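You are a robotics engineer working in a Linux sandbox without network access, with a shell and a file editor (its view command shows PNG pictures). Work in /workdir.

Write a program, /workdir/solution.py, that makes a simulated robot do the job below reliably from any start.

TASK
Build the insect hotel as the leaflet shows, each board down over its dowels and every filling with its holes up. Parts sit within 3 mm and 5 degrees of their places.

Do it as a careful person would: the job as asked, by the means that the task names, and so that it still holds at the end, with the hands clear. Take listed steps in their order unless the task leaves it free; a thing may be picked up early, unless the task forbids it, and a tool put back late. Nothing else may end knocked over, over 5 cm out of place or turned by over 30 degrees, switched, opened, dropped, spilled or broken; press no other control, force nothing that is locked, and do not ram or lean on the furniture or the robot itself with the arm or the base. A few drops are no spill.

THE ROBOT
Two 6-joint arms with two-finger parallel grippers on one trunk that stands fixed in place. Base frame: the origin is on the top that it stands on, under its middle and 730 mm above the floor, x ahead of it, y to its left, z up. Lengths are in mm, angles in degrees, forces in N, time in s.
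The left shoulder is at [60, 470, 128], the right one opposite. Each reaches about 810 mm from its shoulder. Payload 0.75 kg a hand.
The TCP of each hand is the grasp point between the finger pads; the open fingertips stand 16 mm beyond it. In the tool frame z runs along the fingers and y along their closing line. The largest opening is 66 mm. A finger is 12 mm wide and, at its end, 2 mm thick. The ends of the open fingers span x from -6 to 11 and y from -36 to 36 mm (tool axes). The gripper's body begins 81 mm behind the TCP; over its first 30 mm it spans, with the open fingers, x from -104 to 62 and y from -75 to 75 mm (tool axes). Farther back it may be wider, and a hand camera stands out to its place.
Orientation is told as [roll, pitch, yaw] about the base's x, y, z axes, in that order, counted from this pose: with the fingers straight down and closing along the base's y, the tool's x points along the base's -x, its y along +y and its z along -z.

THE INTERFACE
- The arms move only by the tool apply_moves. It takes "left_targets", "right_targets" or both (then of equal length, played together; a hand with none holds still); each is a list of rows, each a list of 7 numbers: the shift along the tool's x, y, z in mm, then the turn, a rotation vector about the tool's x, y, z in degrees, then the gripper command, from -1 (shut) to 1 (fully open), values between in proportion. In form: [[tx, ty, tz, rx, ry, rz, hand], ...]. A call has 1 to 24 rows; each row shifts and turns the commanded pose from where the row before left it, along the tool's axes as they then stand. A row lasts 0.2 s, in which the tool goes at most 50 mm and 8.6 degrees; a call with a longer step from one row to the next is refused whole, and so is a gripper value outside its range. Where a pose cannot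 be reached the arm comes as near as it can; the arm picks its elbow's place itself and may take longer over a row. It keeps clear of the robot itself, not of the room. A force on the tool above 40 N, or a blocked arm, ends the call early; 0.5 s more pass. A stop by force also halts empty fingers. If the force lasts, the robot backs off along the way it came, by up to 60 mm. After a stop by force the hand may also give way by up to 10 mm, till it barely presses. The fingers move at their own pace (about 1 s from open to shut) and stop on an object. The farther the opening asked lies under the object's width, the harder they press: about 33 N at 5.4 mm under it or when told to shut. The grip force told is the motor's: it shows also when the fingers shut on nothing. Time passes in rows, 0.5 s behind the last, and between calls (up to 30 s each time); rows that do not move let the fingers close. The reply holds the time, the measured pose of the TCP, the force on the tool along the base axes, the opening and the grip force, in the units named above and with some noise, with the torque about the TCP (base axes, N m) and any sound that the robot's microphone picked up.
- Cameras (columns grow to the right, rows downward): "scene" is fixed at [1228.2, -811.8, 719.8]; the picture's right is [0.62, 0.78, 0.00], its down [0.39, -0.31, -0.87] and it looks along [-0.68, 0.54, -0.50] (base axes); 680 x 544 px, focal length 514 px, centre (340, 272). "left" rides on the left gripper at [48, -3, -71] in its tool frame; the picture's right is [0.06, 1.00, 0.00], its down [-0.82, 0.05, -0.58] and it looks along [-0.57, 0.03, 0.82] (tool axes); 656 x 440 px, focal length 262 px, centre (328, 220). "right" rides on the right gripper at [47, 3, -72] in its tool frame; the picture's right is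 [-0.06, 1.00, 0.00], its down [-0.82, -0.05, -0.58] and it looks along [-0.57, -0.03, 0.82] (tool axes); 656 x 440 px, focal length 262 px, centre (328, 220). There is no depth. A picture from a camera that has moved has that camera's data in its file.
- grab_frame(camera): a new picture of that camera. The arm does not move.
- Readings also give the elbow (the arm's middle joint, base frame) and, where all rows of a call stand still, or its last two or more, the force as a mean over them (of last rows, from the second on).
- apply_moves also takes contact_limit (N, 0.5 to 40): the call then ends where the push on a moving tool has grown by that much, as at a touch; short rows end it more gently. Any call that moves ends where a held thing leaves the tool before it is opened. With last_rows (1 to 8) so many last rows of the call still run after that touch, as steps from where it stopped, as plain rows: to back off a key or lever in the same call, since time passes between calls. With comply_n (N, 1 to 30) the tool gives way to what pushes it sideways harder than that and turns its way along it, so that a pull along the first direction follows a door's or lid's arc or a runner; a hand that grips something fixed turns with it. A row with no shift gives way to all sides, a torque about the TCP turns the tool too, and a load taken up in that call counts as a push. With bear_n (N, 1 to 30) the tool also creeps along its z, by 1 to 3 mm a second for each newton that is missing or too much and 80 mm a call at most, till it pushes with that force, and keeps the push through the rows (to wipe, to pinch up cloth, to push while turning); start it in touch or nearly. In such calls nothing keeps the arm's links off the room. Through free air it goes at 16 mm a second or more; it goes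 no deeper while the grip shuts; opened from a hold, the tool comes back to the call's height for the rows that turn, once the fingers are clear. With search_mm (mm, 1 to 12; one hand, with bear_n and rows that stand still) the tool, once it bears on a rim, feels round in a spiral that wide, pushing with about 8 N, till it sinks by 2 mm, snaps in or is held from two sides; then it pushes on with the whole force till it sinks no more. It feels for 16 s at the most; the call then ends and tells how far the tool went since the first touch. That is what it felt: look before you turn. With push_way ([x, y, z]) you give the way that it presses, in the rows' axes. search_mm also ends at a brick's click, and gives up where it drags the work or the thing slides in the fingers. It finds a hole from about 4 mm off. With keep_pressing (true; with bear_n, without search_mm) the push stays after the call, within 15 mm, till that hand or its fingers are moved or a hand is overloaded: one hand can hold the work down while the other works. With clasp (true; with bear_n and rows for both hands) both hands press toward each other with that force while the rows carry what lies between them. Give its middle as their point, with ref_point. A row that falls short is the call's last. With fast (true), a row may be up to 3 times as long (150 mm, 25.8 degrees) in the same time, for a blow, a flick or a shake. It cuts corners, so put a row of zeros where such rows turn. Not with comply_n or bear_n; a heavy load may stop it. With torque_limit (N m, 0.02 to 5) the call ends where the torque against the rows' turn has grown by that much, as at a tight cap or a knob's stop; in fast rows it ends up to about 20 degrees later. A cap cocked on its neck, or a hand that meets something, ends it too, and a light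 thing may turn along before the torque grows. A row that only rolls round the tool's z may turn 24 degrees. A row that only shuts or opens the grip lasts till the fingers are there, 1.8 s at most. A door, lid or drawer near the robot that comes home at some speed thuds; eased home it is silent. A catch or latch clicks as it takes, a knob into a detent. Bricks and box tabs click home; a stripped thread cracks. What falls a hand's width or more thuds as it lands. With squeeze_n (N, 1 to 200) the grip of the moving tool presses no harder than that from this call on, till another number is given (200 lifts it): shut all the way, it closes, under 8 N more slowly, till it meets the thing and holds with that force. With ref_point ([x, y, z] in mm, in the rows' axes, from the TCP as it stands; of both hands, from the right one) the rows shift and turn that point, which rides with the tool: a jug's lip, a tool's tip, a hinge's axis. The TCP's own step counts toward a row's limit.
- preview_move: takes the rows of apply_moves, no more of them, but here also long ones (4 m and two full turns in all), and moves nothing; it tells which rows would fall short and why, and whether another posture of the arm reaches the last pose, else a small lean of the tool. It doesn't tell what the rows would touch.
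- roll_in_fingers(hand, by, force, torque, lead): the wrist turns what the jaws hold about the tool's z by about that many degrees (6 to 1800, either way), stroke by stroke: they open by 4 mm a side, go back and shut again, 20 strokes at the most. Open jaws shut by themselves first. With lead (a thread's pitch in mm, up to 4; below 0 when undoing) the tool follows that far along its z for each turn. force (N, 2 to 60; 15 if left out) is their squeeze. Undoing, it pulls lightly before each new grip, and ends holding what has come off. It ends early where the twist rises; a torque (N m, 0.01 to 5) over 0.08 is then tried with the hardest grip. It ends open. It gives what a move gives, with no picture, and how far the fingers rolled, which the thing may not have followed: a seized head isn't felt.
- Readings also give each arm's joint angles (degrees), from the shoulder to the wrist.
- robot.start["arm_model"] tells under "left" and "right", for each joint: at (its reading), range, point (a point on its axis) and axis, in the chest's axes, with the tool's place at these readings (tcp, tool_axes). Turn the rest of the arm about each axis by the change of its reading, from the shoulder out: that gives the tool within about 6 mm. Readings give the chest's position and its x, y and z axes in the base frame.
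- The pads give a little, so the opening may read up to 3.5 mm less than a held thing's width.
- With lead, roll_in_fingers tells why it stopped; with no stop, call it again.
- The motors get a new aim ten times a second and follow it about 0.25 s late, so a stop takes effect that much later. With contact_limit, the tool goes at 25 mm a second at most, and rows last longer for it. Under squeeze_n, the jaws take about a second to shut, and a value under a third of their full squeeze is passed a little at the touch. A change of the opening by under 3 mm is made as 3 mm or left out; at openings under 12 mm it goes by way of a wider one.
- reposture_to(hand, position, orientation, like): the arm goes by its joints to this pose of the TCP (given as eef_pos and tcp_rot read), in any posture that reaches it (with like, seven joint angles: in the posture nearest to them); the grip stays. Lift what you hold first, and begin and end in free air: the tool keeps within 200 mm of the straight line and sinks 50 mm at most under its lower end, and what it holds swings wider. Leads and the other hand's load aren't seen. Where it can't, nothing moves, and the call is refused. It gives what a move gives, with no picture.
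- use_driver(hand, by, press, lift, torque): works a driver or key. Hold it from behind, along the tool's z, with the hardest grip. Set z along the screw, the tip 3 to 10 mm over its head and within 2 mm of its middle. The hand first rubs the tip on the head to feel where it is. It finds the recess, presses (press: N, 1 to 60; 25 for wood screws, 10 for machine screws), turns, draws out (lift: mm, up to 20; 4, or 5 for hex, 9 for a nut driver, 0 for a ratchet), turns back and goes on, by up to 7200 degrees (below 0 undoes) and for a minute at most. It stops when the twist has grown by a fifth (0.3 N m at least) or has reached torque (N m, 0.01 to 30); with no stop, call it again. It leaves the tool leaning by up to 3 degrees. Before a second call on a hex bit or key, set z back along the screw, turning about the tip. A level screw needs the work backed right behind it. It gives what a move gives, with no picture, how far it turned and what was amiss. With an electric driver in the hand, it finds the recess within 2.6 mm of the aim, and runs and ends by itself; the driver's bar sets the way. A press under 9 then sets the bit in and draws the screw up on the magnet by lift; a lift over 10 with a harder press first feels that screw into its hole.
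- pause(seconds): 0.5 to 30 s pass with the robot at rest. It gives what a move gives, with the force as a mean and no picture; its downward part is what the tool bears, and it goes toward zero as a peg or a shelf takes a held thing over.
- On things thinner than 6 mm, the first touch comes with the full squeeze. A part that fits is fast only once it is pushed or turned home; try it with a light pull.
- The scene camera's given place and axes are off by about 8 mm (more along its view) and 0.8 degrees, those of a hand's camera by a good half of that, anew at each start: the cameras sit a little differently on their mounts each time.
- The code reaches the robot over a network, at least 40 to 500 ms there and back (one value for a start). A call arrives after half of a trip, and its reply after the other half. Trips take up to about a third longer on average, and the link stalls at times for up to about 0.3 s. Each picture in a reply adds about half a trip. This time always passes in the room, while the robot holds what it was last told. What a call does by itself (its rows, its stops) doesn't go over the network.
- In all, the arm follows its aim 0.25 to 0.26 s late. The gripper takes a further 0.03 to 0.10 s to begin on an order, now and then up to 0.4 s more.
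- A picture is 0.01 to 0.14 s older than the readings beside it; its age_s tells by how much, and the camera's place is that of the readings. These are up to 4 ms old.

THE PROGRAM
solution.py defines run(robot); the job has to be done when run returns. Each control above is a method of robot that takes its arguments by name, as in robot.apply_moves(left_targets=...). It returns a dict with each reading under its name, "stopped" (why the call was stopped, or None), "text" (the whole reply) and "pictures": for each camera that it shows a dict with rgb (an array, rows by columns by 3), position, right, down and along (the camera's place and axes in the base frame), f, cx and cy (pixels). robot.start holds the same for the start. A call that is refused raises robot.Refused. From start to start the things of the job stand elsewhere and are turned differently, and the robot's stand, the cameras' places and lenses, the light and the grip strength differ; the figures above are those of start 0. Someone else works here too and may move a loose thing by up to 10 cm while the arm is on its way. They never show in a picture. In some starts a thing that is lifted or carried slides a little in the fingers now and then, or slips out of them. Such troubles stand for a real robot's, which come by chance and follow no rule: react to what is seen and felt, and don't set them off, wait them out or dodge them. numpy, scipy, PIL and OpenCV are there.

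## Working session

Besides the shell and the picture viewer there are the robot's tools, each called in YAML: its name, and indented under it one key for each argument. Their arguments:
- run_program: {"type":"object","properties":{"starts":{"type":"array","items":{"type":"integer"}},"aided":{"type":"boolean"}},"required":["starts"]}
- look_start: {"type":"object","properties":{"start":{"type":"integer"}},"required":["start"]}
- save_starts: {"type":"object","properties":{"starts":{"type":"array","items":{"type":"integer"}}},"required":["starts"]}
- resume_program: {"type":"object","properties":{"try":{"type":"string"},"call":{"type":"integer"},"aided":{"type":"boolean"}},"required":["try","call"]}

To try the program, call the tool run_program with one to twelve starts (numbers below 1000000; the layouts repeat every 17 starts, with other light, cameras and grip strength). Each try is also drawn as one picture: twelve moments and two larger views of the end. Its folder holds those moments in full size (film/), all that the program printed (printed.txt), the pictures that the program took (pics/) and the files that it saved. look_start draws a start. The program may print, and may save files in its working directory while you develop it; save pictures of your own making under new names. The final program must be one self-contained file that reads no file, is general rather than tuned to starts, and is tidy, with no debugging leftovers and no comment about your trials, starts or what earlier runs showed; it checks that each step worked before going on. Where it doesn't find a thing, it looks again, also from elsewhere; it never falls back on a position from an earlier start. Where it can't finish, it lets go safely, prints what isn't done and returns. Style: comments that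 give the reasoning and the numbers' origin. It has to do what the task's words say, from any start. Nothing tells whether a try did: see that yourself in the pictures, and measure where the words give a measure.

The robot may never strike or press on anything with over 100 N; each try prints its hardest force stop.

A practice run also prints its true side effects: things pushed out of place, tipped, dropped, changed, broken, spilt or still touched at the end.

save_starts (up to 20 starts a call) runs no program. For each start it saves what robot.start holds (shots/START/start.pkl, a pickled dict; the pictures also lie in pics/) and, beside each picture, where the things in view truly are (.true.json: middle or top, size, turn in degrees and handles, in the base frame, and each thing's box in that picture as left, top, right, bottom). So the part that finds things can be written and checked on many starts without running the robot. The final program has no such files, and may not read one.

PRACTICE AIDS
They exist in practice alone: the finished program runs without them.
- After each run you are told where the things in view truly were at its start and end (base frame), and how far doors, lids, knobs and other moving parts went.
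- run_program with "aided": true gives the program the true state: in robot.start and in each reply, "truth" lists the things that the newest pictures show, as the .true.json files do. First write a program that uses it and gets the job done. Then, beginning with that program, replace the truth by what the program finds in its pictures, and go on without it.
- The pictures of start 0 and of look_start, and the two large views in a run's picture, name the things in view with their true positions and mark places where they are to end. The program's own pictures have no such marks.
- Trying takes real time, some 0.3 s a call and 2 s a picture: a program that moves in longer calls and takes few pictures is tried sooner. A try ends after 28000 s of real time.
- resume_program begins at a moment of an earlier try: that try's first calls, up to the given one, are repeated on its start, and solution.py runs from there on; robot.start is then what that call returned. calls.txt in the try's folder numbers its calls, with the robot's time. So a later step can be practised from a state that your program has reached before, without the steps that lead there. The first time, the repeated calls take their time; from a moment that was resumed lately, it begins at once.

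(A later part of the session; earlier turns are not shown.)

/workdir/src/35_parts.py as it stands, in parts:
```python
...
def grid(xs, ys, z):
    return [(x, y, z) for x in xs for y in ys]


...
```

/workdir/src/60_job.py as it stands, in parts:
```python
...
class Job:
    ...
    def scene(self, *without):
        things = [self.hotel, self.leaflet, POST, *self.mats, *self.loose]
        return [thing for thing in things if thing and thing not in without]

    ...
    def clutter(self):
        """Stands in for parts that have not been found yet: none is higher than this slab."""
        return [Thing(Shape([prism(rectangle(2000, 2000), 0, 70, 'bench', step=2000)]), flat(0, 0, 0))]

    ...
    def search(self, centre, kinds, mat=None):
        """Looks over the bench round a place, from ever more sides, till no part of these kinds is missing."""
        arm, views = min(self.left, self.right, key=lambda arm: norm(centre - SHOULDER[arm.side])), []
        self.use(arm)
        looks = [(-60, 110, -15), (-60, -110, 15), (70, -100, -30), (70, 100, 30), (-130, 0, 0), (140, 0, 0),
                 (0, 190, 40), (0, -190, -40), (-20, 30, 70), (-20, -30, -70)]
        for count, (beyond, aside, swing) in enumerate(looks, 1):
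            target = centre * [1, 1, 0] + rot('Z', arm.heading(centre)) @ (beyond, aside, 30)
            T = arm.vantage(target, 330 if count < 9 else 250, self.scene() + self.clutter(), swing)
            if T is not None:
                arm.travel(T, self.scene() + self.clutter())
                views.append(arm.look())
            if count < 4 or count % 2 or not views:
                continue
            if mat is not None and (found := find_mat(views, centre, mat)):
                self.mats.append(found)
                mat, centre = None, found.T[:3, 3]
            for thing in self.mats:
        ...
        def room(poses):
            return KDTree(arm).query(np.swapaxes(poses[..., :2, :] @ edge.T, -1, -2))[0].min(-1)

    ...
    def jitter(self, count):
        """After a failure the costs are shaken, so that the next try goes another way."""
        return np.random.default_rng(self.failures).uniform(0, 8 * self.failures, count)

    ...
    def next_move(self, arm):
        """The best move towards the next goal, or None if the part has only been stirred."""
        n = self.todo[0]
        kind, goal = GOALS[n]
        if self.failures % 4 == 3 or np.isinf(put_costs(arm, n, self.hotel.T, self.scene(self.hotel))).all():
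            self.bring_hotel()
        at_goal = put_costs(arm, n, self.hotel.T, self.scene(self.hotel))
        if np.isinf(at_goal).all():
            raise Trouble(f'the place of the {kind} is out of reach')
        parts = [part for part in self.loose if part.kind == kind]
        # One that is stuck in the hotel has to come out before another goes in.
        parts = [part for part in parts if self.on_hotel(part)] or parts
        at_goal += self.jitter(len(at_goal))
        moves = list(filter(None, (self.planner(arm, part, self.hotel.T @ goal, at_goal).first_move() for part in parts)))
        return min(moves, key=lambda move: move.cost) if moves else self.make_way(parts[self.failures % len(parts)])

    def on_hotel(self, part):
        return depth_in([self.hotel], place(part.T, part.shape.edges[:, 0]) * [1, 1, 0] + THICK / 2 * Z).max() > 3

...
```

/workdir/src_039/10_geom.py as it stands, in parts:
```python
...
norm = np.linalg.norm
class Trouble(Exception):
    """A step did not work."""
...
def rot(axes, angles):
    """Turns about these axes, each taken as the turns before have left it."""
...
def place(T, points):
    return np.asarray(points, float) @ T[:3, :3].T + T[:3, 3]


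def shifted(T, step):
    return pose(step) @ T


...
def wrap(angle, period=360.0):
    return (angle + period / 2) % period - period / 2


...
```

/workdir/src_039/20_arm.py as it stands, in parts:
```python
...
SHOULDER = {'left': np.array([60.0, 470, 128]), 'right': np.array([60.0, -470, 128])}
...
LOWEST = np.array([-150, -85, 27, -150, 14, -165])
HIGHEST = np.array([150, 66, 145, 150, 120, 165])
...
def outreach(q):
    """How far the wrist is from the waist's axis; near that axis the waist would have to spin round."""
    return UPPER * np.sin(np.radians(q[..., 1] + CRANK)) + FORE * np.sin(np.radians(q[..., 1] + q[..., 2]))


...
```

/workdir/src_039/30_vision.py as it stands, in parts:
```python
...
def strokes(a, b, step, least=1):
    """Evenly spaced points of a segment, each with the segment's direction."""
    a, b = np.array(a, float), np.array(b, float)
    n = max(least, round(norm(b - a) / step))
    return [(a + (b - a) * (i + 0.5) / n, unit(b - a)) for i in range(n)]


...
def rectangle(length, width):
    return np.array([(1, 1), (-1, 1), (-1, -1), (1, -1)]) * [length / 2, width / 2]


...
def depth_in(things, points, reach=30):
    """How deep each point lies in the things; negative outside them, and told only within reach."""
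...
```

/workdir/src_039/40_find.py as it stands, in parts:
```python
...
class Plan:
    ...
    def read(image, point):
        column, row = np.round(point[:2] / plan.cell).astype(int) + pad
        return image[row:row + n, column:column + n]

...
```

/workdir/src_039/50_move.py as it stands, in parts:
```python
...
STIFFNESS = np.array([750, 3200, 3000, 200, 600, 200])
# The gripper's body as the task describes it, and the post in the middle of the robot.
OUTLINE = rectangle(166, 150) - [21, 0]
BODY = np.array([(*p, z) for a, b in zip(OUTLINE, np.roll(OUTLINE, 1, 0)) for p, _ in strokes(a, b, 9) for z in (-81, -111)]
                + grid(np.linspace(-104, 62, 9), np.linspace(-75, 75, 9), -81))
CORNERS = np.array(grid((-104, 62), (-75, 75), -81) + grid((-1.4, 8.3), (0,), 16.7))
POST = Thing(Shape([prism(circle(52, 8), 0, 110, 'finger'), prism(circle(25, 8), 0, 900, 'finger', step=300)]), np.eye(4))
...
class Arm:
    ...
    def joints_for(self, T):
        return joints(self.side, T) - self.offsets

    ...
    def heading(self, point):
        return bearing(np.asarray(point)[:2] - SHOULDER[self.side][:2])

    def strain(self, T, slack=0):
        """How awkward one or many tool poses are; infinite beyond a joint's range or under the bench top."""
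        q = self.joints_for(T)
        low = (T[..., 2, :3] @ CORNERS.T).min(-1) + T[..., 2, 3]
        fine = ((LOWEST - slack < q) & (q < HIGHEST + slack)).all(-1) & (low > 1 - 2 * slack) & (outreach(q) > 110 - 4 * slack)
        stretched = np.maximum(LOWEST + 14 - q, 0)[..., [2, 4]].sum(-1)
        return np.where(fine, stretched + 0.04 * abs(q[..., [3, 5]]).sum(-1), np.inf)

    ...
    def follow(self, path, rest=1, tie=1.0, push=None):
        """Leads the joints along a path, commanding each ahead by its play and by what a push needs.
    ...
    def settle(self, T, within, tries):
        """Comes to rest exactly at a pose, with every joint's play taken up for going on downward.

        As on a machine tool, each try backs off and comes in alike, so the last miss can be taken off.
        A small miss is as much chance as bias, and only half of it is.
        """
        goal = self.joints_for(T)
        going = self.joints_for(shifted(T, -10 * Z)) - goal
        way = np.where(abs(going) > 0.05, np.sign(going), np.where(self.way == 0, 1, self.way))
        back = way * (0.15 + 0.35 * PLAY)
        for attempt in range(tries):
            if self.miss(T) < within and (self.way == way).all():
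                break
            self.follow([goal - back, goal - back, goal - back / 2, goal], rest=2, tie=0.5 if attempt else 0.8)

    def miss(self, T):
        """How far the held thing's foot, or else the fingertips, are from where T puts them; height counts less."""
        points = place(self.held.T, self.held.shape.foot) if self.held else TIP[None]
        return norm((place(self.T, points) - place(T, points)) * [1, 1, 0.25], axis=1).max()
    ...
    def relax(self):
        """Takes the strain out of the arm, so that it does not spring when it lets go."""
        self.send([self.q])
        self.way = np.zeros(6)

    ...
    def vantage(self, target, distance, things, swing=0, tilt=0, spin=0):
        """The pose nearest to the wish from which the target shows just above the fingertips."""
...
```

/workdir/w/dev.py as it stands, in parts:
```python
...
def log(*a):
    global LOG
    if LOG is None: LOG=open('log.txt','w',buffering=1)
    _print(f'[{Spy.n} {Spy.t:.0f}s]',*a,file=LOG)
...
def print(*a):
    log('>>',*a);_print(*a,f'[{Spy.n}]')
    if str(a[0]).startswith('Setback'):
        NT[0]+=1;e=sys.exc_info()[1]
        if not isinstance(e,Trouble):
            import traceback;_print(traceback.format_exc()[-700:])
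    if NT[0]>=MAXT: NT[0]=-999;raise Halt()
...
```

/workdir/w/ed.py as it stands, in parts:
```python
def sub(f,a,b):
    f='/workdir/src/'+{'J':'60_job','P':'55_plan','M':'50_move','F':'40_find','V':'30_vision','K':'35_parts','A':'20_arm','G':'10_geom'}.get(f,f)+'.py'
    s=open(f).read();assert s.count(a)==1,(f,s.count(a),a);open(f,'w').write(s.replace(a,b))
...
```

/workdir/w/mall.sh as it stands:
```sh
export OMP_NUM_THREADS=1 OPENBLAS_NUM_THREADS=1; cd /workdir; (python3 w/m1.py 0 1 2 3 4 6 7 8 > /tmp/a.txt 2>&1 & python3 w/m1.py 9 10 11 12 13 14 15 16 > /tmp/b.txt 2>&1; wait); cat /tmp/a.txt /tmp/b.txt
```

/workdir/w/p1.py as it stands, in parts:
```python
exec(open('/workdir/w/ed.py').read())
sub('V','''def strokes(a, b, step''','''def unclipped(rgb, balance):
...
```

```bash
cd /workdir && cat src/35_parts.py && cat w/dev.py | head -150 && cat w/e5.py
```

```text
# ---------------------------------------------------------------------------------------------
# The kit. Sizes were measured on the parts; each shape has its origin in the middle of its foot.
# The hotel's frame lies under the middle cross board, on the bench, with y towards the gable.
# ---------------------------------------------------------------------------------------------

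THICK = 12.0            # of all boards; the dowels stand as high again
MAT = 9.0               # the height of the two mats on which the parts stand
RACK, TRAY = rectangle(256, 286), rectangle(256, 256)
BOARDS = {'side': (131.4, 55, 'pine'), 'cross': (118, 55, 'pine'), 'divider': (52, 55, 'pine'),
          'ceiling': (144, 55, 'red'), 'long roof': (130.2, 64, 'green'), 'short roof': (117.5, 64, 'green')}
# The leaflet's steps 2 to 6, in their order: the places of the boards.
WALLS = [*[('side', flat(x, -6, 90, THICK)) for x in (-66, 66)],
         *[('cross', flat(0, y, 0, THICK)) for y in (-66, 0)],
         *[('divider', flat(0, y, 90, THICK)) for y in (-33, 33)],
         ('ceiling', flat(0, 66, 0, THICK)),
         ('long roof', flat(-41.7, 111.9, 45, THICK)), ('short roof', flat(46.25, 107.35, -45, THICK))]
# Steps 7 to 10. The four cells are 54 mm square; the log has 2 mm to spare all round in the gable.
FILLINGS = [*[('block', flat(x, x, 0, THICK)) for x in (-33, 33)],
            *[('brick', flat(-33, 33 + y, 0, THICK)) for y in (13.5, -13.5)],
            *[('reeds', flat(33 + x, -33 + y, 0, THICK)) for x in (-13.5, 13.5) for y in (-13.5, 13.5)],
            ('log', flat(0, 102.5, 0, THICK))]
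GOALS = WALLS + FILLINGS
BETWEEN = ('cross', 'divider', 'block', 'brick', 'reeds', 'log')       # these go in between walls
CORNERED = ('brick', 'reeds')       # these share a cell
BASE = [[(-79.4, -77.8), (79.4, -77.8), (79.4, 69.5), (-79.4, 69.5)],
        [(-79.9, 52), (79.9, 52), (97.6, 69.5), (0, 167.4), (-97.6, 69.5)]]
BASE_OUTLINE = np.array([BASE[0][0], BASE[0][1], *BASE[1][1:], BASE[1][0]])
MIDDLE = np.array([0, 32, 0])       # of the smallest circle round the back board


def dowels(kind, T):
    """A board's two dowels stand 13 mm from its ends."""
    return place(T, np.outer([-1, 1], X) * (BOARDS[kind][0] / 2 - 13))[:, :2]


def dowel(at):
    rings = ((3.1, THICK), (3.1, 21.7), (1.9, 2 * THICK))
    return Solid([(*p, z) for r, z in rings for p in circle(r, 12, at)], 'pine')


def grid(xs, ys, z):
    return [(x, y, z) for x in xs for y in ys]


SIZES = {kind: np.array([length, THICK, height]) for kind, (length, height, _) in BOARDS.items()}
SIZES.update(block=np.array([53.0, 53, 50]), brick=np.array([53.0, 26, 50]),
             reeds=np.array([26.0, 26, 50]), log=np.array([57.0, 57, 50]))
ROUND = ('reeds', 'log')
SHAPES = {kind: Shape([prism(rectangle(length, THICK), 0, height, paint, step=3)],
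                      holes=np.c_[dowels(kind, np.eye(4)), [0, 0]])
          for kind, (length, height, paint) in BOARDS.items()}
SHAPES.update(
    block=Shape([prism(rectangle(53, 53), 0, 50, 'block', step=3)], holes=grid((-16.5, 0, 16.5), (-16.5, 0, 16.5), 50)),
    brick=Shape([prism(rectangle(53, 26), 0, 50, 'brick', step=3)], holes=grid((-18.2, -6.1, 6.1, 18.2), (-5.5, 5.5), 50)),
    reeds=Shape([prism(circle(13, 20), 0, 50, 'sleeve', top='cane', step=3)]),
    # The log's bark is 2 mm thick, so its bright top is a little smaller than the log.
    log=Shape([Solid([(*p, z) for r, z in ((28.5, 0.7), (28.5, 47.5), (26.3, 50)) for p in circle(r, 32)],
                     'bark', 'grain', 3.5)], holes=[(0, 0, 50)]))


def drilled(kind, radii):
    """A filling with the rims of its holes, which show from near by."""
    shape = SHAPES[kind]
    holes = [50 * Z] if kind in ROUND else shape.holes
    return Shape(shape.solids, [(hole + radius * np.r_[way, 0], np.cross(Z, np.r_[way, 0]), Z, (0.05, 0.1, -0.4))
                                for hole, radius in zip(holes, radii) for way in circle(1, 8)], shape.holes)


def shaded(kind):
    """A board in the fingers: the hand's shade makes its top darker than its sides.

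    Its short edges tell how it has swung, so they get as many marks as the long ones.
    """
    length, height, paint = BOARDS[kind]
    solid = prism(rectangle(length, THICK), 0, height, paint, step=5, least=10)
    solid.tints = solid.tints - np.outer(solid.planes[:, 2] > 0.5, 0.18 * Z)
    return Shape([solid])


DRILLED = dict(block=drilled('block', [3, 4, 3, 4, 4, 4, 3, 4, 3]), brick=drilled('brick', [2.7] * 8),
               reeds=drilled('reeds', [3]), log=drilled('log', [3.7]))
IN_HAND = {kind: shaded(kind) for kind in BOARDS} | DRILLED
# In its cell the outline of a block or brick is not to be told from the rims of the walls, but its holes are.
BUILT_IN = SHAPES | DRILLED | {kind: Shape([], DRILLED[kind].drawn) for kind in ('block', 'brick')}


def moved(solid, T):
    copy = Solid.__new__(Solid)
    copy.points, copy.centre = place(T, solid.points), place(T, solid.centre)
    copy.radius, copy.tints = solid.radius, solid.tints
    normals = solid.planes[:, :3] @ T[:3, :3].T
    copy.planes = np.c_[normals, solid.planes[:, 3] - normals @ T[:3, 3]]
    copy.edges = solid.edges @ T[:3, :3].T + np.outer([1, 0, 0, 0], T[:3, 3])
    return copy


def bare_dowels(built):
    return [at for kind, T in WALLS[len(built):] for at in dowels(kind, T)]


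def hotel_shape(built):
    """The back board with the parts that are built in, and the dowels that are still bare."""
    solids = [prism(outline, 0, THICK, 'back') for outline in BASE]
    solids += [moved(solid, part.T) for part in built for solid in part.shape.solids]
    return Shape(solids + [dowel(at) for at in bare_dowels(built)])


BARE = hotel_shape([])
# The leaflet is a 420 x 300 mm card that leans back by 30 degrees on two gussets, over a flap on the bench.
LEAN = rot('Y', -30) @ Z
CARD = [y * Y + h * LEAN + t * (rot('Y', -30) @ X) for y in (-210, 210) for h in (0, 300) for t in (0, -3)]
FOOTPRINT = rectangle(190, 420) - [95, 0]
GUSSETS = [p + y * Y for p in (-3 * X, -180 * X, 234 * LEAN) for y in (-127, 127)]
LEAFLET = Shape([Solid(CARD, 'card', step=10), Solid(GUSSETS, 'card', step=50), prism(FOOTPRINT, 0, 2, 'card', step=50)])

# A finger, with y counted from its inner face: the three straight edges that its camera sees
# against the room, and two hulls that cover all of it.
FINGER_EDGES = [[(8.33, 2.19, 16.73), (16.85, 17.83, -22.92)], [(-1.43, 0, 16.68), (8.22, 0, 16.56)],
                [(-18.04, 4.25, -33.96), (-1.33, 0, 16.86)]]
FINGER_HULLS = [[(8.3, 0, 16.7), (8.3, 2.2, 16.7), (-1.4, 0, 16.8), (-1.4, 2.2, 16.8), (20, 4.4, -39),
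                 (20, 23.5, -37), (-23.5, 5.5, -50), (-20, 24, -50)],
                [(20, 4.4, -39), (23, 28, -40), (21, 34, -52), (12, 95, -56), (-40, 95, -50), (-40, 5.5, -56)]]


def both_fingers(points, gap):
    return [(np.array(points) + gap / 2 * Y) * (1, side, 1) for side in (1, -1)]


def finger_edges(gap):
    drawn = []
    for edge in FINGER_EDGES:
        for side, ends in zip((1, -1), both_fingers(edge, gap)):
            drawn += [(p, d, unit(MOUNT['left'][:3, 3] - p), side * np.array([0.05, 0.08, 0.3]))
                      for p, d in strokes(*ends, 2.0)]
    return Shape([], drawn)


class Stance:
    """A way in which a part rests: the patch of it that shows from above, and the poses that look so."""

    def __init__(self, kind, R):
        size, solid = SIZES[kind], SHAPES[kind].solids[0]
        length, width, height = abs(R @ size)
        self.kind, self.upright = kind, R[2, 2] > 0.5
        self.outline, self.height, self.period = rectangle(length, width), height, 180
        self.tint = solid.tints[(solid.planes[:, :3] @ R[2]).argmax()]
        if kind in ROUND and self.upright:
            self.outline, self.period = circle(length / 2, 12), 1
        elif kind in ROUND:
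            self.height = height / 2
        rest = pose(height / 2 * Z - R @ (size[2] / 2 * Z), R)
        if self.upright:
            self.rests = [rest, pose(height * Z, rot('X', 180))]
        else:
            step = 360 if kind in ROUND else 90 if kind == 'block' else 180
            self.rests = [rest @ flat(0, 0, yaw) for yaw in range(0, 360, step)]


def flips(kind):
    """The poses, in a part's own frame, at which it looks nearly the same but for its holes."""
    size, turns = SIZES[kind], [rot('X', 180), *(rot(axis, angle) for axis in 'XY' for angle in (90, -90))]
    middle = pose(size[2] / 2 * Z)
    return [middle @ pose(R=R) @ inv(middle) for R in turns if abs(abs(R @ size) - size).max() < 4]


STANCES = [Stance(kind, R) for kind, size in SIZES.items()
           for R in [np.eye(3), rot('YZ', (90, 90)), rot('Y', 90)][:2 if size[0] == size[1] else 3]]

# ===== dev harness =====
import pickle,sys,types,os,time
np.set_printoptions(suppress=True,precision=1,linewidth=190)
_m=types.ModuleType(__name__);_m.__dict__.update(globals());sys.modules[__name__]=_m
LOG=None
def log(*a):
    global LOG
    if LOG is None: LOG=open('log.txt','w',buffering=1)
    _print(f'[{Spy.n} {Spy.t:.0f}s]',*a,file=LOG)
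_print=print
NT=[0]
def print(*a):
    log('>>',*a);_print(*a,f'[{Spy.n}]')
    if str(a[0]).startswith('Setback'):
        NT[0]+=1;e=sys.exc_info()[1]
        if not isinstance(e,Trouble):
            import traceback;_print(traceback.format_exc()[-700:])
    if NT[0]>=MAXT: NT[0]=-999;raise Halt()
class Halt(Exception): pass
VERBOSE=False
class Spy:
    n=0;t=0;over=False;last=None;said=set()
    def __init__(s,r): s.r=r;s.start=r.start;s.Refused=r.Refused
    def __getattr__(s,name):
        def f(**k):
            Spy.last=r=getattr(s.r,name)(**k);Spy.n+=1;Spy.t=r.get('clock',Spy.t)
            if Spy.t>globals().get("TMAX",4200) and not Spy.over: Spy.over=True;raise Halt()
            extra=[l for l in r['text'].split('\n') if not l.startswith(('left_','right_','clock','chest','taken')) and 'joints allow' not in l and l not in Spy.said];Spy.said.update(l for l in extra if 'hardest' in l)
            if r.get('stopped') or extra: log('TEXT',r.get('stopped'),extra)
            return r
        return f
    def __reduce__(s): return (int,())
_m.Spy=Spy
def overlay(v,things,others=()):
    im=np.clip(v.rgb,0,255).astype('u1').copy()
    for t in things:
        P,uv,ac,ch=v.marks(t,[o for o in [*things,*others] if o is not t],True)
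        if len(P):
            d,ok=v.seek(uv,ac,ch,2,0.4);ok=ok>.8
            for u,g in zip(uv,ok&(abs(d)<1)): cv2.circle(im,tuple((u*16).round().astype(int)),12,(0,255,0) if g else (255,0,255),-1,cv2.LINE_AA,4)
    return im
_refit=refit;_k=[0]
def refit(thing,views,others,spread,*a,**k):
    f=_refit(thing,views,others,spread,*a,**k);_k[0]+=1;name=f'{Spy.n:04d}_{_k[0]%10}'
    log('fit',name,thing.kind,offset(thing.T,f.T),f.count,round(f.share,2))
    os.makedirs('ov',exist_ok=True);cv2.imwrite(f'ov/{name}.jpg',overlay(views[-1],[Thing(thing.shape,f.T,thing.kind)],[o for o in others if o is not thing])[...,::-1])
    return f
_follow=Arm.follow
def follow(s,path,*a,**k):
    r=_follow(s,path,*a,**k);log(s.side[0],sys._getframe(1).f_code.co_name,len(path),s.T[:3,3].round(),'err',twist_to(s.pose_at(path[-1]),s.T),'dq',(100*(s.q-path[-1])).round().astype(int),'F',s.force,'op',s.opening,r or '');return r
Arm.follow=follow
SHOTS=[]
_view=Arm.view
def _snap(s,_o=Arm.snap):
    r=_o(s);SHOTS.append((Spy.n,s.side,r[1].copy(),r[2],s.pose_at(r[1]),s.mount.copy(),s.balance.copy()));pickle.dump(SHOTS,open('shots.pk','wb'));return r
Arm.snap=_snap
_sink=Arm.sink
def sink(s,depth,*a):
    T=s.T;r=_sink(s,depth,*a);log(s.side[0],'sink',round(depth,1),r,twist_to(T,s.T),'F',s.force);return r
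Arm.sink=sink
_grip=Arm.grip
def grip(s,gap,**k): _grip(s,gap,**k);log(s.side[0],'grip',round(gap,1),s.opening)
Arm.grip=grip
_persist=Job.persist
def persist(s,step):
    log('STEP',step.__name__,len(s.built));_persist(s,step);save(s)
    if step.__name__=='explore': _print('found',len(s.loose),dict(s.missing(SIZES)),len(s.mats))
    if len(s.built)>=globals().get('UPTO',99): raise Halt()
Job.persist=persist
_take=Job.take
def take(s,arm,part,g,k):
    G=GRIPS[part.kind];log('TAKE',part.kind,part.T[:3,3],part.T[:3,2],'grip',g,place(G.T[g],TIP),'way',(part.T@G.T[g])[:3,2],'skew',SKEWS[k],'fam',G.family[g]);_take(s,arm,part,g,k)
Job.take=take
_aim=Job.aim
def aim(s,arm,*a,**k):
    r=_aim(s,arm,*a,**k);kind,goal=GOALS[s.todo[0]];P=inv(s.hotel.T)@arm.T@arm.held.T
    log('AIM foot',P[:3,3]-goal[:3,3],'up',np.degrees(P[:2,2]),'yaw',round(wrap(bearing(P[:,0])-bearing(goal[:,0]),90),1),'max',round(r,1));return r
Job.aim=aim
_measure=Job.measure
def measure(s,part,views):
    r=_measure(s,part,views);log('RESULT',sys._getframe(1).f_code.co_name,part.kind,offset(part.T,r[0].T),round(r[1],1),round(r[0].share,2));return r
Job.measure=measure
_hw=hole_worth
def hole_worth(*a):
    r=_hw(*a)
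    if sys._getframe(1).f_code.co_name=='aim': log('holes',a[0].kind,r)
    return r
def save(job):
    pickle.dump(job,open(f'ck{Spy.n:04d}.pk','wb'));log('CHECKPOINT',Spy.n)
def start(robot):
    spy=Spy(robot);_m.__dict__.update(globals());sys.modules[__name__]=_m
    if robot.start.get('clock',9)<0.1 and len(robot.start.get('pictures',{}))==3: return Job(spy),True
    job=pickle.load(open(RESUME,'rb'));job.robot=job.left.robot=job.right.robot=spy;Spy.n=int(RESUME[-7:-3])
    if not hasattr(job,'todo'): job.todo=list(range(len(job.built),18))
    return job,False
if not hasattr(Thing,'faint'): Thing.faint=False
_recover=Job.recover
def recover(s): save(s);_recover(s)
Job.recover=recover
_search=Job.search
def search(s,*a,**k):
    n=Spy.n;_search(s,*a,**k);log('SEARCHED',n,a[0],dict(s.missing(SIZES)));save(s)
    if 'truth' in Spy.last: log('TRUTH',[(t['name'][6:],t['centre'],t.get('tilt')) for t in Spy.last['truth'] if t.get('tilt',0)>5])
    log('BELIEF',[(t.kind,place(t.T,SIZES[t.kind][2]/2*Z).round().tolist(),round(np.degrees(np.arccos(t.T[2,2])))) for t in s.loose if t.T[2,2]<.99])
Job.search=search
_set=Job.set_down
def set_down(s,arm,T): log('SETDOWN',T[:3,3],T[:3,2],'way',(T@inv(arm.held.T))[:3,2]);_set(s,arm,T);save(s)
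Job.set_down=set_down
_stir=Job.stir
def stir(s,p): print('STIR',p.kind);_stir(s,p)
Job.stir=stir
def run(robot):
    job,new=start(robot);t0=time.process_time()
    try:
        if not new:
            job.leaflet.shape=LEAFLET
            if job.arm.held or job.arm.gap==0: job.recover()
        job.build()
    except SETBACKS as e: _print("FAILED",e)
    except Halt: _print('HALT',len(job.built));return
    try: _print('END',len(job.built),job.finish(),'calls',Spy.n,'cpu',round(time.process_time()-t0))
    except Halt: _print('HALT in finish')
```

```bash
cd /workdir && rm -rf src_042 && cp -r src src_042 && python3 - <<'E'
exec(open('/workdir/w/ed.py').read())
sub('M','''        """How awkward one or many tool poses are; infinite beyond a joint's range or under the bench top."""
        q = self.joints_for(T)
        low = (T[..., 2, :3] @ CORNERS.T).min(-1) + T[..., 2, 3]
        fine = ((LOWEST - slack < q) & (q < HIGHEST + slack)).all(-1) & (low > 1 - 2 * slack) & (outreach(q) > 110 - 4 * slack)
''','''        """How awkward one or many tool poses are; infinite beyond a joint's range, under the bench or over the arm's foot."""
        q = self.joints_for(T)
        low = (T[..., 2, :3] @ CORNERS.T).min(-1) + T[..., 2, 3]
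        out = np.minimum(outreach(q), norm(T[..., :2, 3] - SHOULDER[self.side][:2], axis=-1) - 20)
        fine = ((LOWEST - slack < q) & (q < HIGHEST + slack)).all(-1) & (low > 1 - 2 * slack) & (out > 110 - 4 * slack)
''')
sub('J','''            target = centre * [1, 1, 0] + rot('Z', arm.heading(centre)) @ (beyond, aside, 30)
            T = arm.vantage(target, 330 if count < 9 else 250, self.scene() + self.clutter(), swing)
''','''            # After a failure, the looks are not the same ones again.
            shift = wrap(17 * self.failures, 40)
            target = centre * [1, 1, 0] + rot('Z', arm.heading(centre) + shift) @ (beyond, aside, 30)
            T = arm.vantage(target, 330 if count < 9 else 250, self.scene() + self.clutter(), swing + shift)
''')
sub('M','''# The gripper's body as the task describes it, and the post in the middle of the robot.
OUTLINE = rectangle(166, 150) - [21, 0]
BODY = np.array([(*p, z) for a, b in zip(OUTLINE, np.roll(OUTLINE, 1, 0)) for p, _ in strokes(a, b, 9) for z in (-81, -111)]
                + grid(np.linspace(-104, 62, 9), np.linspace(-75, 75, 9), -81))
''','''# The gripper's body as the task describes it, with a housing that stands out further back; and the robot's post.
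OUTLINE = rectangle(166, 150) - [21, 0]
BODY = np.array([(*p, z) for a, b in zip(OUTLINE, np.roll(OUTLINE, 1, 0)) for p, _ in strokes(a, b, 9) for z in (-81, -111)]
                + grid(np.linspace(-104, 62, 9), np.linspace(-75, 75, 9), -81)
                + grid((-111,), range(-24, 25, 8), -122) + grid((-116,), range(-24, 25, 8), -133))
''')
sub('M','''            self.follow([goal - back, goal - back, goal - back / 2, goal], rest=2, tie=0.5 if attempt else 0.8)
''','''            self.follow([goal - back, goal - back, goal - back / 2, goal], rest=2, tie=0.5 if attempt else 0.8)
            if self.T[2, 3] > T[2, 3] + 5 and self.force[2] > 12:
                self.relax()
                raise Trouble(f'the {self.side} hand has come down on something')
''')
sub('J','''        at_goal += self.jitter(len(at_goal))
        moves =''','''        at_goal += self.jitter(len(at_goal))
        for part in parts:
            self.ground(part)
        moves =''')
sub('J','''    def on_hotel(self, part):
''','''    def ground(self, part):
        """Lifts a part that seems to be sunk into its mat or the bench, where the fingers would find no room."""
        points = place(part.T, part.shape.solids[0].points)
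        foot = points[points[:, 2] < points[:, 2].min() + 3]
        sunk = max(-foot[:, 2].min(), depth_in(self.mats, foot).max())
        if 0 < sunk < 5:
            part.T = shifted(part.T, sunk * Z)

    def on_hotel(self, part):
''')
E
grep -n "def depth_in" -A22 src/30_vision.py; grep -n "def find_mat" -A32 src/40_find.py; grep -h "settle" runs/042_start*/log.txt | awk '{print}' | head -3; cat w/lib.py | head -60
```

```text
98:def depth_in(things, points, reach=30):
99-    """How deep each point lies in the things; negative outside them, and told only within reach."""
100-    deepest = np.full(len(points), -float(reach))
101-    for thing in things:
102-        local = place(inv(thing.T), points)
103-        for solid in thing.shape.solids:
104-            near = norm(local - solid.centre, axis=1) < solid.radius + reach
105-            if near.any():
106-                depth = -(local[near] @ solid.planes[:, :3].T + solid.planes[:, 3]).max(1)
107-                deepest[near] = np.maximum(deepest[near], depth)
108-    return deepest
109-
110-
111-def sample(image, uv):
112-    if not len(uv):
113-        return np.zeros(uv.shape[:-1] + image.shape[2:])
114-    grid = uv.astype(np.float32).reshape(len(uv), -1, 2)
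115-    found = cv2.remap(image, grid, None, cv2.INTER_LINEAR, borderMode=cv2.BORDER_REPLICATE)
116-    return found.reshape(uv.shape[:-1] + image.shape[2:])
117-
118-
119-class View:
120-    """A picture with the true place of its camera and the part of it that the fingers hide."""
141:def find_mat(views, centre, outline):
142-    plan = Plan(centre, 300, 4)
143-    mat = Thing(Shape([prism(outline, 0, MAT, 'mat', step=8)]),
144-                stamped(plan, mat_votes(plan, views), outline, range(0, 180, 3))[0], 'mat')
145-    fit = Fit(mat, views, [], (6, 6, 0.1, 0.01, 0.01, 3), (10, 6, 4))
146-    mat.T = fit.T
147-    return mat if fit.share > 0.15 else None
148-
149-
150-def fit_fingers(picture, mount, gap):
151-    """How the camera truly sits on the tool, from the outline of the fingers."""
152-    high = pose(1000 * Z)
153-    view, fingers = View(picture, high @ mount), Thing(finger_edges(gap), high)
154-    points, _, across, change = view.marks(fingers, [])
155-    light = cv2.GaussianBlur(tint(view.rgb)[..., 2], (0, 0), 2.5)
156-    slope = np.dstack([cv2.Sobel(light, cv2.CV_32F, *d) for d in ((1, 0), (0, 1))])
157-    sideways = np.arange(-10, 10.1, 0.8)
158-    shifts = np.stack(np.meshgrid(sideways, sideways, np.arange(-20, 21, 2)), -1).reshape(-1, 3) @ mount[:3, :3].T
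159-    uv = view.project(place(high, points) + shifts[:, None])[0]
160-    score = np.clip((sample(slope, uv) * across).sum(2) * np.sign(change[:, 2]), -0.15, 0.15).mean(1)
161-    fingers.T = shifted(high, shifts[score.argmax()])
162-    fit = Fit(fingers, [view], [], (5, 5, 5, 0.4, 0.4, 0.4), (6, 4, 2.5), prior=high)
163-    fit.T = inv(view.T) @ fit.T
164-    return fit
165-
166-
167-def whitener(info, shift, angle):
168-    """Scales a twist to units of its error, given a fit's information and what the model leaves out."""
169-    covariance = inv(info + 1e-4 * np.eye(6)) + np.diag(np.repeat([shift, angle], 3)**2)
170-    return inv(np.linalg.cholesky(covariance))
171-
172-
173-def calibrate(arms, sightings, hotel):
[60 164s] l settle 4 [504.  36.  48.] err [ 0.5  1.6 -0.5  0.6 -0.3 -0.2] dq [-6 -7 33 65 -2  9] F [-5.4  6.   0.5] op 47.9 
[61 166s] l settle 4 [503.  34.  51.] err [-0.4 -0.1  1.6 -0.3 -0.4 -0.1] dq [ -7 -74 121  20 -95 -25] F [ 1.4 -2.4  1.4] op 47.9 
[79 202s] r settle 4 [ 577. -361.   88.] err [ 0.8  0.3  0.1 -0.1  0.1 -0.2] dq [  6  11 -26  -7   2  40] F [ 2.  -0.3  2.5] op 23.0 
import sys,pickle,glob,time; sys.path.insert(0,'/workdir/w')
for f in sorted(glob.glob('/workdir/src/*.py')): exec(compile(open(f).read(),f,'exec'))
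import show
np.set_printoptions(suppress=True,precision=2,linewidth=170)
def overlay(v,things,others=(),gam=1.0):
    im=np.clip(255*(v.rgb/255)**gam,0,255).astype('u1').copy();im[v.hidden>0]//=2
    for t in things:
        P,uv,ac,ch=v.marks(t,[o for o in [*things,*others] if o is not t])
        if len(P):
            d,ok=v.seek(uv,ac,ch,2);ok=ok>.8
            for u,g in zip(uv,ok&(abs(d)<1)): cv2.circle(im,tuple((u*16).round().astype(int)),12,(0,255,0) if g else (255,0,255),-1,cv2.LINE_AA,4)
    return im
import json,os
from PIL import Image
class Spy: pass
def loadck(p):
    import types
    class U(pickle.Unpickler):
        def find_class(s,m,n):
            return globals()[n] if n in globals() and not m.startswith(('numpy','scipy','builtins')) else super().find_class(m,n)
    return U(open(p,'rb')).load()
def runviews(d,job=None):
    S=pickle.load(open(d+'/shots.pk','rb'));P=sorted((f for f in glob.glob(d+'/pics/*.png') if 'scene' not in f and '/000_' not in f),key=lambda f:int(f.split('/')[-1].split('_')[0]))[-len(S):]
    index={r[0]:(r,f) for r,f in zip(S,P)}
    class Lazy(dict):
        def __getitem__(s,n):
            (n,side,q,op,T,mount,bal),f=index[n]
            j=json.load(open(f[:-3]+'json'));pic=dict(rgb=np.array(Image.open(f).convert('RGB')),f=j.get('f',261.7),cx=328,cy=220)
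            if job: a=getattr(job,side);T=a.pose_at(q);mount=a.mount;bal=a.balance
            v=View(pic,T@mount,bal)
            for hull in FINGER_HULLS:
                for p in both_fingers(hull,op): v.hide(place(T,p))
            v.side=side;v.tool=T;v.opening=op;v.q=q;return v
        def items(s): return [(n,s[n]) for n in index]
        def values(s): return [s[n] for n in index]
    return Lazy.fromkeys(index) if False else (lambda d:(d.update(dict.fromkeys(index)),d)[1])(Lazy())
def truth(s):
    L=json.load(open(f'/workdir/shots/{s%17}/pics/000_scene.true.json'));return L if isinstance(L,list) else L['things']
BW={'side':2,'cross':2,'divider':2,'ceiling':1,'long roof':1,'short roof':1};FW=dict(block=2,brick=2,reeds=4,log=1)
def tell(found,s):
    L=truth(s)
    for t in found:
        c=place(t.T,SIZES[t.kind][2]/2*Z);m=min(L,key=lambda l:norm(l['centre']-c));d=c-m['centre']
        print(f"  {t.kind:10s}",c.round(),'tilt',round(np.degrees(np.arccos(t.T[2,2]))),np.round(t.score,2),(m['name'],d.round().tolist(),m['tilt']) if norm(d)<30 else '-')
LAY=[0,1,2,3,4,6,7,8,9,10,11,12,13,14,15,16]
def rundir(s): return f"/workdir/runs/{'014' if s<9 else '015'}_start{s}"
def layout(s): return loadck(sorted(glob.glob(rundir(s)+'/ck*.pk'))[-1])
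def topdown(job,extra=(),sc=0.36):
    im=np.full((int(900*sc),int(1150*sc),3),235,'u1');px=lambda p:(np.c_[575-p[:,1],800-p[:,0]]*sc).round().astype('i4')
    col=lambda t:tuple(int(c) for c in (lambda g:(np.exp(g+t[0]),np.exp(g),np.exp(g-t[1])))(t[2]/0.3))
    for t in [*job.mats,job.leaflet,POST,job.hotel,*job.loose]:
        if t:
          for so in t.shape.solids: h=cv2.convexHull(px(place(t.T,so.points)));cv2.fillConvexPoly(im,h,col(so.tints[np.argmax(so.planes[:,2])]));cv2.polylines(im,[h],True,(0,0,0))
    for P,c in extra: cv2.polylines(im,[px(np.array(P))],True,c)
    for sh in SHOULDER.values(): cv2.circle(im,tuple(px(sh[None])[0]),int(100*sc),(0,0,0));cv2.circle(im,tuple(px(sh[None])[0]),int(575*sc),(150,150,255))
    return im
Thing.faint=False
_loadck=loadck
def loadck(p):
    job=_loadck(p)
```

```bash
cd /workdir && export OMP_NUM_THREADS=1 OPENBLAS_NUM_THREADS=1 && python3 - <<'E'
import re,glob,numpy as np
rows=[]
for f in glob.glob('runs/04[0-2]_start*/log.txt')+glob.glob('runs/03[5-9]_start*/log.txt'):
    for l in open(f):
        m=re.match(r'\[(\d+) .*\] [lr] settle \d+ .* err \[(.*?)\] dq .* F \[(.*?)\]',l)
        if m:
            e=np.array(m[2].split(),float);F=np.array(m[3].split(),float)
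            rows.append((e[2],F[2],f,m[1]))
print(len(rows))
for r in sorted(rows,reverse=True)[:30]: print(r)
print(sum(r[1]>12 for r in rows))
E
time bash w/mall.sh 2>&1 | tail -40
```

```text
5543
(np.float64(24.3), np.float64(-2.8), 'runs/038_start216/log.txt', '174')
(np.float64(17.9), np.float64(0.7), 'runs/038_start208/log.txt', '951')
(np.float64(10.1), np.float64(17.9), 'runs/042_start343/log.txt', '968')
(np.float64(9.9), np.float64(10.0), 'runs/042_start349/log.txt', '441')
(np.float64(9.7), np.float64(24.9), 'runs/042_start343/log.txt', '969')
(np.float64(9.7), np.float64(17.9), 'runs/042_start343/log.txt', '967')
(np.float64(9.6), np.float64(1.9), 'runs/039_start237/log.txt', '899')
(np.float64(9.2), np.float64(16.9), 'runs/042_start349/log.txt', '442')
(np.float64(8.6), np.float64(-0.1), 'runs/038_start219/log.txt', '203')
(np.float64(8.5), np.float64(19.3), 'runs/042_start351/log.txt', '771')
(np.float64(8.2), np.float64(27.8), 'runs/042_start351/log.txt', '772')
(np.float64(7.3), np.float64(1.4), 'runs/038_start215/log.txt', '164')
(np.float64(7.3), np.float64(-0.9), 'runs/038_start213/log.txt', '89')
(np.float64(7.0), np.float64(-3.4), 'runs/038_start216/log.txt', '175')
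(np.float64(6.9), np.float64(10.9), 'runs/039_start235/log.txt', '746')
(np.float64(6.7), np.float64(2.9), 'runs/039_start223/log.txt', '781')
(np.float64(6.6), np.float64(16.8), 'runs/039_start232/log.txt', '1076')
(np.float64(6.6), np.float64(13.7), 'runs/039_start232/log.txt', '1075')
(np.float64(6.6), np.float64(2.7), 'runs/039_start232/log.txt', '475')
(np.float64(6.5), np.float64(15.3), 'runs/039_start235/log.txt', '747')
(np.float64(6.4), np.float64(3.0), 'runs/039_start223/log.txt', '782')
(np.float64(6.2), np.float64(-0.4), 'runs/042_start354/log.txt', '780')
(np.float64(5.9), np.float64(1.5), 'runs/038_start204/log.txt', '200')
(np.float64(5.9), np.float64(-3.3), 'runs/038_start216/log.txt', '176')
(np.float64(5.6), np.float64(13.9), 'runs/039_start237/log.txt', '368')
(np.float64(5.4), np.float64(2.3), 'runs/039_start227/log.txt', '609')
(np.float64(5.3), np.float64(12.4), 'runs/039_start237/log.txt', '367')
(np.float64(5.3), np.float64(7.6), 'runs/039_start237/log.txt', '1739')
(np.float64(5.3), np.float64(2.0), 'runs/039_start235/log.txt', '531')
(np.float64(5.1), np.float64(2.1), 'runs/038_start205/log.txt', '741')
18
0 15 <Hl 8/8 t20 w32> si45 <Hl 15/15 t25 w12> si20 cr21 cr16/10 di15 di36 ce20 <Hr 11/11 t30 w12> lo26 sh6 bl19 bl20 br25 br20~ br45 re21 re20 re20 re15 lo34
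1 11 <Hr 7/7 t15 w32> si20 si20 cr20 cr20/5 di20 di20 ce20 lo21 sh21 <Hr 7/7 t0 w12> bl29 bl20 br34 br39 re29 re26 re43 re20~ re20 lo33
2 9 si21 <Hl 12/12 t5 w12> si5 cr20 cr5 di21 di20 ce10 lo20 sh5 <Ll 31/31 t41 w3> bl21 bl43/-10~ bl20 br21 br36 re20 re30 re35 re44/5 lo25 <Ll 31/31 t41 w3>
3 11 <Hr 7/7 t5 w32> si20 si20 cr30 cr10/5 di20 di21 ce20 lo20 sh20 <Hr 8/8 t0 w12> bl39 bl20 br35 br35 re30 re25 re41~ re25 re16~ re20 lo29
4 11 si20 <Hl 11/13 t5 w12> <Hl 4/4 t20 w12> si5 cr16 cr1 di21 di21 ce6 lo21 sh5 <Ll 23/23 t52 w3> bl25 bl44 br21 br45/5 re20 re20 re20 re46 lo41 <Ll 24/24 t52 w3>
6 27 si25 <Hr 9/14 t15 w12> <Hr 6/6 t45 w12> si30 cr20 cr25/15 di20 di30/5 ce20 lo20 <Hr 11/11 t35 w12> sh21/10 <Hr 17/17 t30 w12> bl35 bl47/-15~ bl20 br45 br35 re27 re15 re49~ re20 (none) <Hr 13/13 t30 w12> lo31
7 10 si20 <Hr 7/7 t45 w12> si34/-15 cr15 cr0 di21 di21 ce5 lo6 sh1 <Ll 35/35 t41 w3> bl26 bl37 br21 br21 re20 re20 re20 re30 lo35 <Ll 35/35 t41 w3>
8 9 si21 si25/-15 cr15 cr1 di21 di21 ce1 lo6 <Hr 4/4 t0 w12> sh10/-10 <Ll 27/27 t41 w3> <Hr 7/7 t5 w12> bl26 bl20 br20 br41~ br20 re25 re24 re19 re21~ re20 lo20 <Ll 28/28 t41 w3>
9 12 <Hl 7/7 t40 w32> si20 si35 cr35 cr20/21 di31 di31/5 ce21 lo11 sh20/10 <Hr 8/8 t20 w12> bl40 bl20 br34 br22 re25 re25 re19 re20~ re20 lo19
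10 13 <Hr 9/9 t35 w32> si6 <Hr 3/10 t5 w12> <Hl 8/8 t40 w28> si35 cr21 cr20/21~ cr25 di20 di26/5 <Hr 10/13 t35 w12> ce21 lo20 <Hr 4/4 t45 w12> sh25/10 <Hr 8/8 t35 w12> bl45 bl25 br40 br51 re29 re30 re24 re43 lo34
11 12 <Hr 14/14 t5 w32> si10 si41 cr20 cr4 di21 di20 ce11 lo6 <Hl 7/7 t0 w12> sh25/-15 <Ll 29/29 t41 w3> bl21 bl31 br35 br41 re20 re21 re20 re50/-5~ re20 lo20 <Ll 29/29 t41 w3>
12 11 si20 <Hr 5/15 t45 w12> <Hr 11/11 t30 w32> si30 cr20 cr10/15 di20 di35 ce20 lo20 <Hr 13/13 t45 w12> sh30/5 <Lr 3/3 t52 w3> <Hr 9/9 t45 w12> bl39 bl20 br35 br45/5 re25 re23 re46 re18~ re20 lo29 <Lr 3/3 t52 w3>
13 10 <Hr 5/5 t10 w32> si20 si20/-5 cr15 cr2/10 di21 di20 ce0 lo5 sh25/-15 <Ll 31/31 t41 w3> bl26 bl30 br20 br45 re25 re24 re45 re41~ re20 lo20 <Ll 32/32 t41 w3>
14 21 <Hr 18/18 t50 w46> si20 si31 cr20 cr10/10 di20 di20 ce21 lo16 <Hr 11/11 t45 w12> sh30 <Hr 6/6 t20 w12> bl29 bl20 br39 br20/5 re26 re25 re20 re19 lo19
15 14 <Hr 16/16 t30 w56> si19 si20 cr20 cr20/5 di20 di20 ce20 lo15 <Hr 11/11 t35 w12> sh30 <Hr 6/6 t35 w12> bl40 bl19 br17 br45 re23 re26 re19 re20~ re20 lo19
16 10 si20 si35 cr35 cr20 di30 di21 ce20 lo15 sh20 <Hr 5/5 t10 w12> bl45 bl31/-5 br34 br33 re30 re24 re46/-21 re2~ re45 lo25
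real	1m49.847s
user	3m32.582s
sys	0m3.378s
```

```bash
cd /workdir && export OMP_NUM_THREADS=1 OPENBLAS_NUM_THREADS=1 && for p in "039_start232 107[3-8]" "039_start235 74[4-9]" "039_start237 36[5-9]" "042_start351 7(69|7[0-4])"; do set -- $p; echo == $1; grep -E "^\[$2 " runs/$1/log.txt | cut -c1-200; done; cat w/m1.py
```

```text
== 039_start232
[1073 2003s] l travel 9 [419.  18. 127.] err [ 1.4 -2.7 -1.3 -0.1 -0.9  0.2] dq [-31  30 -22  74 -66 -54] F [-2.3  3.9  0.3] op 0.0 
[1074 2005s] l slide 4 [418.  21. 105.] err [ 0.1  0.4  3.6 -0.5  0.1 -0.3] dq [ 21 -44  14 -53  -3  59] F [ 5.2 -6.6 13.6] op 0.0 
[1075 2007s] l settle 4 [418.  20. 105.] err [ 0.2 -0.3  6.6 -0.5 -0.6  0.3] dq [ -8 -67   3  22  -5 -38] F [ 1.3 -3.3 13.7] op 0.0 
[1076 2009s] l settle 4 [417.  20. 105.] err [-0.3 -1.3  6.6 -0.7 -0.3 -0.1] dq [ -1 -57 -15 -25   1   9] F [ 1.4 -1.2 16.8] op 0.0 
[1077 2011s] l poke 4 [421.  20. 105.] err [ 3.2 -0.4 16.3 -1.2 -1.3  0.5] dq [  12 -133  -52   31   14  -39] F [ 2.7 -4.3 34.1] op 0.0 
== 039_start235
[744 1396s] l settle 4 [553. 255.  76.] err [ 1.5  0.2 -0.9  0.  -0.1  0. ] dq [  4  55 -95  -1  25 -18] F [-4.4  0.4  0.9] op 41.8 
[745 1398s] l slide 3 [551. 253.  59.] err [-0.3 -1.3  5.5 -0.2 -0.2  0.1] dq [ -7 -55   8 -28  11 -25] F [12.3 -1.4 11.9] op 41.2 
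[746 1400s] l settle 4 [554. 255.  61.] err [ 2.2  0.7  6.9 -0.4 -0.7  0.4] dq [ 22 -56 -25 -36  -1 -15] F [ 7.1  0.3 10.9] op 41.2 
[747 1402s] l settle 4 [551. 252.  60.] err [-0.1 -2.3  6.5 -0.3 -0.2  0.4] dq [-13 -75  28 -40 -14 -51] F [ 2.9 -0.8 15.3] op 41.0 
[747 1402s] >> Setback with 12 parts built in: a finger came down on something at the brick
[747 1402s] CHECKPOINT 747
[748 1405s] l rise 9 [546. 252. 187.] err [-1.5 -0.9 -2.8  0.2  0.3 -0.9] dq [-22  71 -83   3  79  17] F [11.2 -1.2  1.6] op 41.8 
[749 1409s] l travel 16 [455. 125. 204.] err [ 0.8  0.6 -5.   0.7 -0.4  0.1] dq [-20   6  86  82 -70 -20] F [ 4.5 -3.6  0.7] op 65.7 
== 039_start237
[365 645s] r settle 4 [380. -93.  61.] err [ 0.2 -0.2 -1.4  0.   0.1  0.2] dq [-10  22  -3  29   9 -49] F [0.8 0.4 2.8] op 66.1 
[366 647s] r slide 4 [382. -90.  42.] err [-0.3  1.7  5.2  0.4 -0.3  0.4] dq [ 10 -49 -23 -13  37  -5] F [-1.3 -0.8  7. ] op 65.8 
[367 649s] r settle 4 [385. -91.  42.] err [ 3.   0.4  5.3  0.6 -1.2  0.4] dq [ -19  -51   -2   59  -33 -142] F [ 1.9  0.3 12.4] op 66.1 
[368 651s] r settle 4 [385. -90.  43.] err [ 2.9  1.1  5.6  0.5 -0.7 -0.2] dq [ -7 -46 -31  -9 -14  13] F [ 2.6 -0.5 13.9] op 66.1 
[368 651s] >> Setback with 6 parts built in: a finger came down on something at the ceiling
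[368 651s] CHECKPOINT 368
[369 654s] r rise 10 [384. -91. 185.] err [-0.8 -0.5 -5.1 -1.2  1.1 -0.2] dq [ 14  70 -48 -84  99 128] F [ 1.7  0.8 -3.7] op 66.1 
== 042_start351
[769 1305s] fit 0769_8 reeds [-0.1 -0.1 -1.1  0.9  0.1 -0.1] 33 1.0
[770 1307s] l slide 4 [391. 225.  44.] err [ 4.4 -0.4  6.5 -0.4 -1.5 -0.2] dq [  6 -82 -51  41 -17  13] F [ 0.3 -1.  16.3] op 24.8 
[771 1309s] l settle 4 [390. 224.  44.] err [ 4.1 -0.8  8.5 -0.8 -1.4 -0.1] dq [  13 -105  -47   11   -3   29] F [ 1.1 -0.1 19.3] op 24.8 
[772 1311s] l settle 4 [390. 223.  43.] err [ 3.9 -1.5  8.2 -0.7 -1.6  0.1] dq [   5 -114  -30    7  -33    0] F [ 3.8 -1.3 27.8] op 24.8 
[773 1312s] l sink 32 False [ 0.9 -0.8 -1.7 -0.2 -0.4  0.1] F [ 2.  -3.1 32.7]
# offline planning mock
exec(open('/workdir/w/lib.py').read())
def fresh(s):
    job=layout(s);job.arm=job.right;job.lost=job.leaflet_home=None;job.failures=0;job.todo=list(range(18));job.leaflet.shape=LEAFLET;job.leaflet.T=flat(*job.leaflet.T[:2,3],bearing(job.leaflet.T[:,0]));job.hotel.shape=BARE
    V=runviews(rundir(s),job);job.mats=[find_mat([V[n] for n in V if job.n[k]<n<=job.n[k+1]],job.places[k],(RACK,TRAY)[k]) for k in (0,1)]
    job.loose=[t for t in job.loose if t.kind not in BOARDS or t.T[2,2]>.9]
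    for t in job.loose:
        t.shape=SHAPES[t.kind]
        if t.T[2,2]<-.9: t.T=t.T@pose(50*Z,rot('X',180))
    if job.missing(['cross']):
        roof=[t for t in job.loose if t.kind=='short roof'][0];job.loose.append(Thing(SHAPES['cross'],shifted(roof.T,42*roof.T[:3,1]*np.sign(roof.T[0,1])),'cross'))
    if job.missing(['side']):
        roof=[t for t in job.loose if t.kind=='long roof'][0];job.loose.append(Thing(SHAPES['side'],shifted(roof.T,-42*roof.T[:3,1]*np.sign(roof.T[0,1])),'side'))
    job.places.append(job.middle());job.measure_bench()
    return job
class Stop(Exception): pass
def mock(s):
    job=fresh(s);out=[];extra=[];t0=time.time();im0=job.hotel.T.copy(),job.leaflet.T.copy();loose0=[Thing(t.shape,t.T,t.kind) for t in job.loose]
    def seize(arm,thing,grip,width):
        import inspect;L=inspect.currentframe().f_back.f_locals;path=L['path'][:L['length']];thing.T=path[-1]
        out.append(f"<{thing.kind[0].upper()}{arm.side[0]} {L['length']}/{len(L['path'])} t{np.degrees(np.arccos(-grip[2,2])):.0f} w{width:.0f}>")
        extra.append((place(thing.T,np.pad(BASE_OUTLINE if thing is job.hotel else FOOTPRINT,((0,0),(0,1)))),(255,0,0) if len(job.built)<9 else (0,140,0)));raise Stop(L['length']==len(L['path']))
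    job.seize=seize;drag=job.drag
    def d(*a):
        try: drag(*a)
        except Stop as e: return e.args[0]
    job.drag=d
    def take(arm,part,g,k):
        job.loose.remove(part);job.p=part;G=GRIPS[part.kind];out.append(f"{part.kind[:2]}{np.degrees(np.arccos(-(part.T@G.T[g])[2,2])):.0f}"+(f"/{SKEWS[k]}" if k else ''))
    def insert(arm,goal): job.p.T=goal;job.built.append(job.p);job.todo.pop(0);job.hotel.shape=hotel_shape(job.built)
    def set_down(arm,T): job.p.T=T;job.loose.append(job.p);out[-1]+='~'
    def find(kind): job.p=Thing(SHAPES[kind],None,kind);insert(None,GOALS[job.todo[0]][1]);out.append('(none)');raise Stop()
    job.take,job.insert,job.set_down,job.find=take,insert,set_down,find
    stage=-1
    try:
      for _ in range(40):
        n=len(job.built)
        if n==len(GOALS): break
        try:
            if n in (0,1,9) and stage<n:
                stage=n
                while n==9 and not job.clear_leaflet(): pass
                while not job.bring_hotel(): pass
            job.advance()
        except Stop: pass
        except Trouble as e:
            out.append('!!'+str(e));k=GOALS[n][0];job.p=[t for t in job.loose if t.kind==k][0];job.loose.remove(job.p);insert(None,GOALS[n][1])
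      while not job.return_leaflet(): pass
    except Trouble as e: out.append('!!'+str(e))
    print(s,round(time.time()-t0),' '.join(out),flush=True)
    job.hotel.T,job.leaflet.T=im0;job.hotel.shape=BARE;job.loose=loose0
    cv2.imwrite(f'/tmp/m{s}.png',topdown(job,extra+[(job.bench[[0,1,3,2]],(200,0,200))])[...,::-1])
if __name__=='__main__':
    for s in map(int,sys.argv[1:]): mock(s)
```

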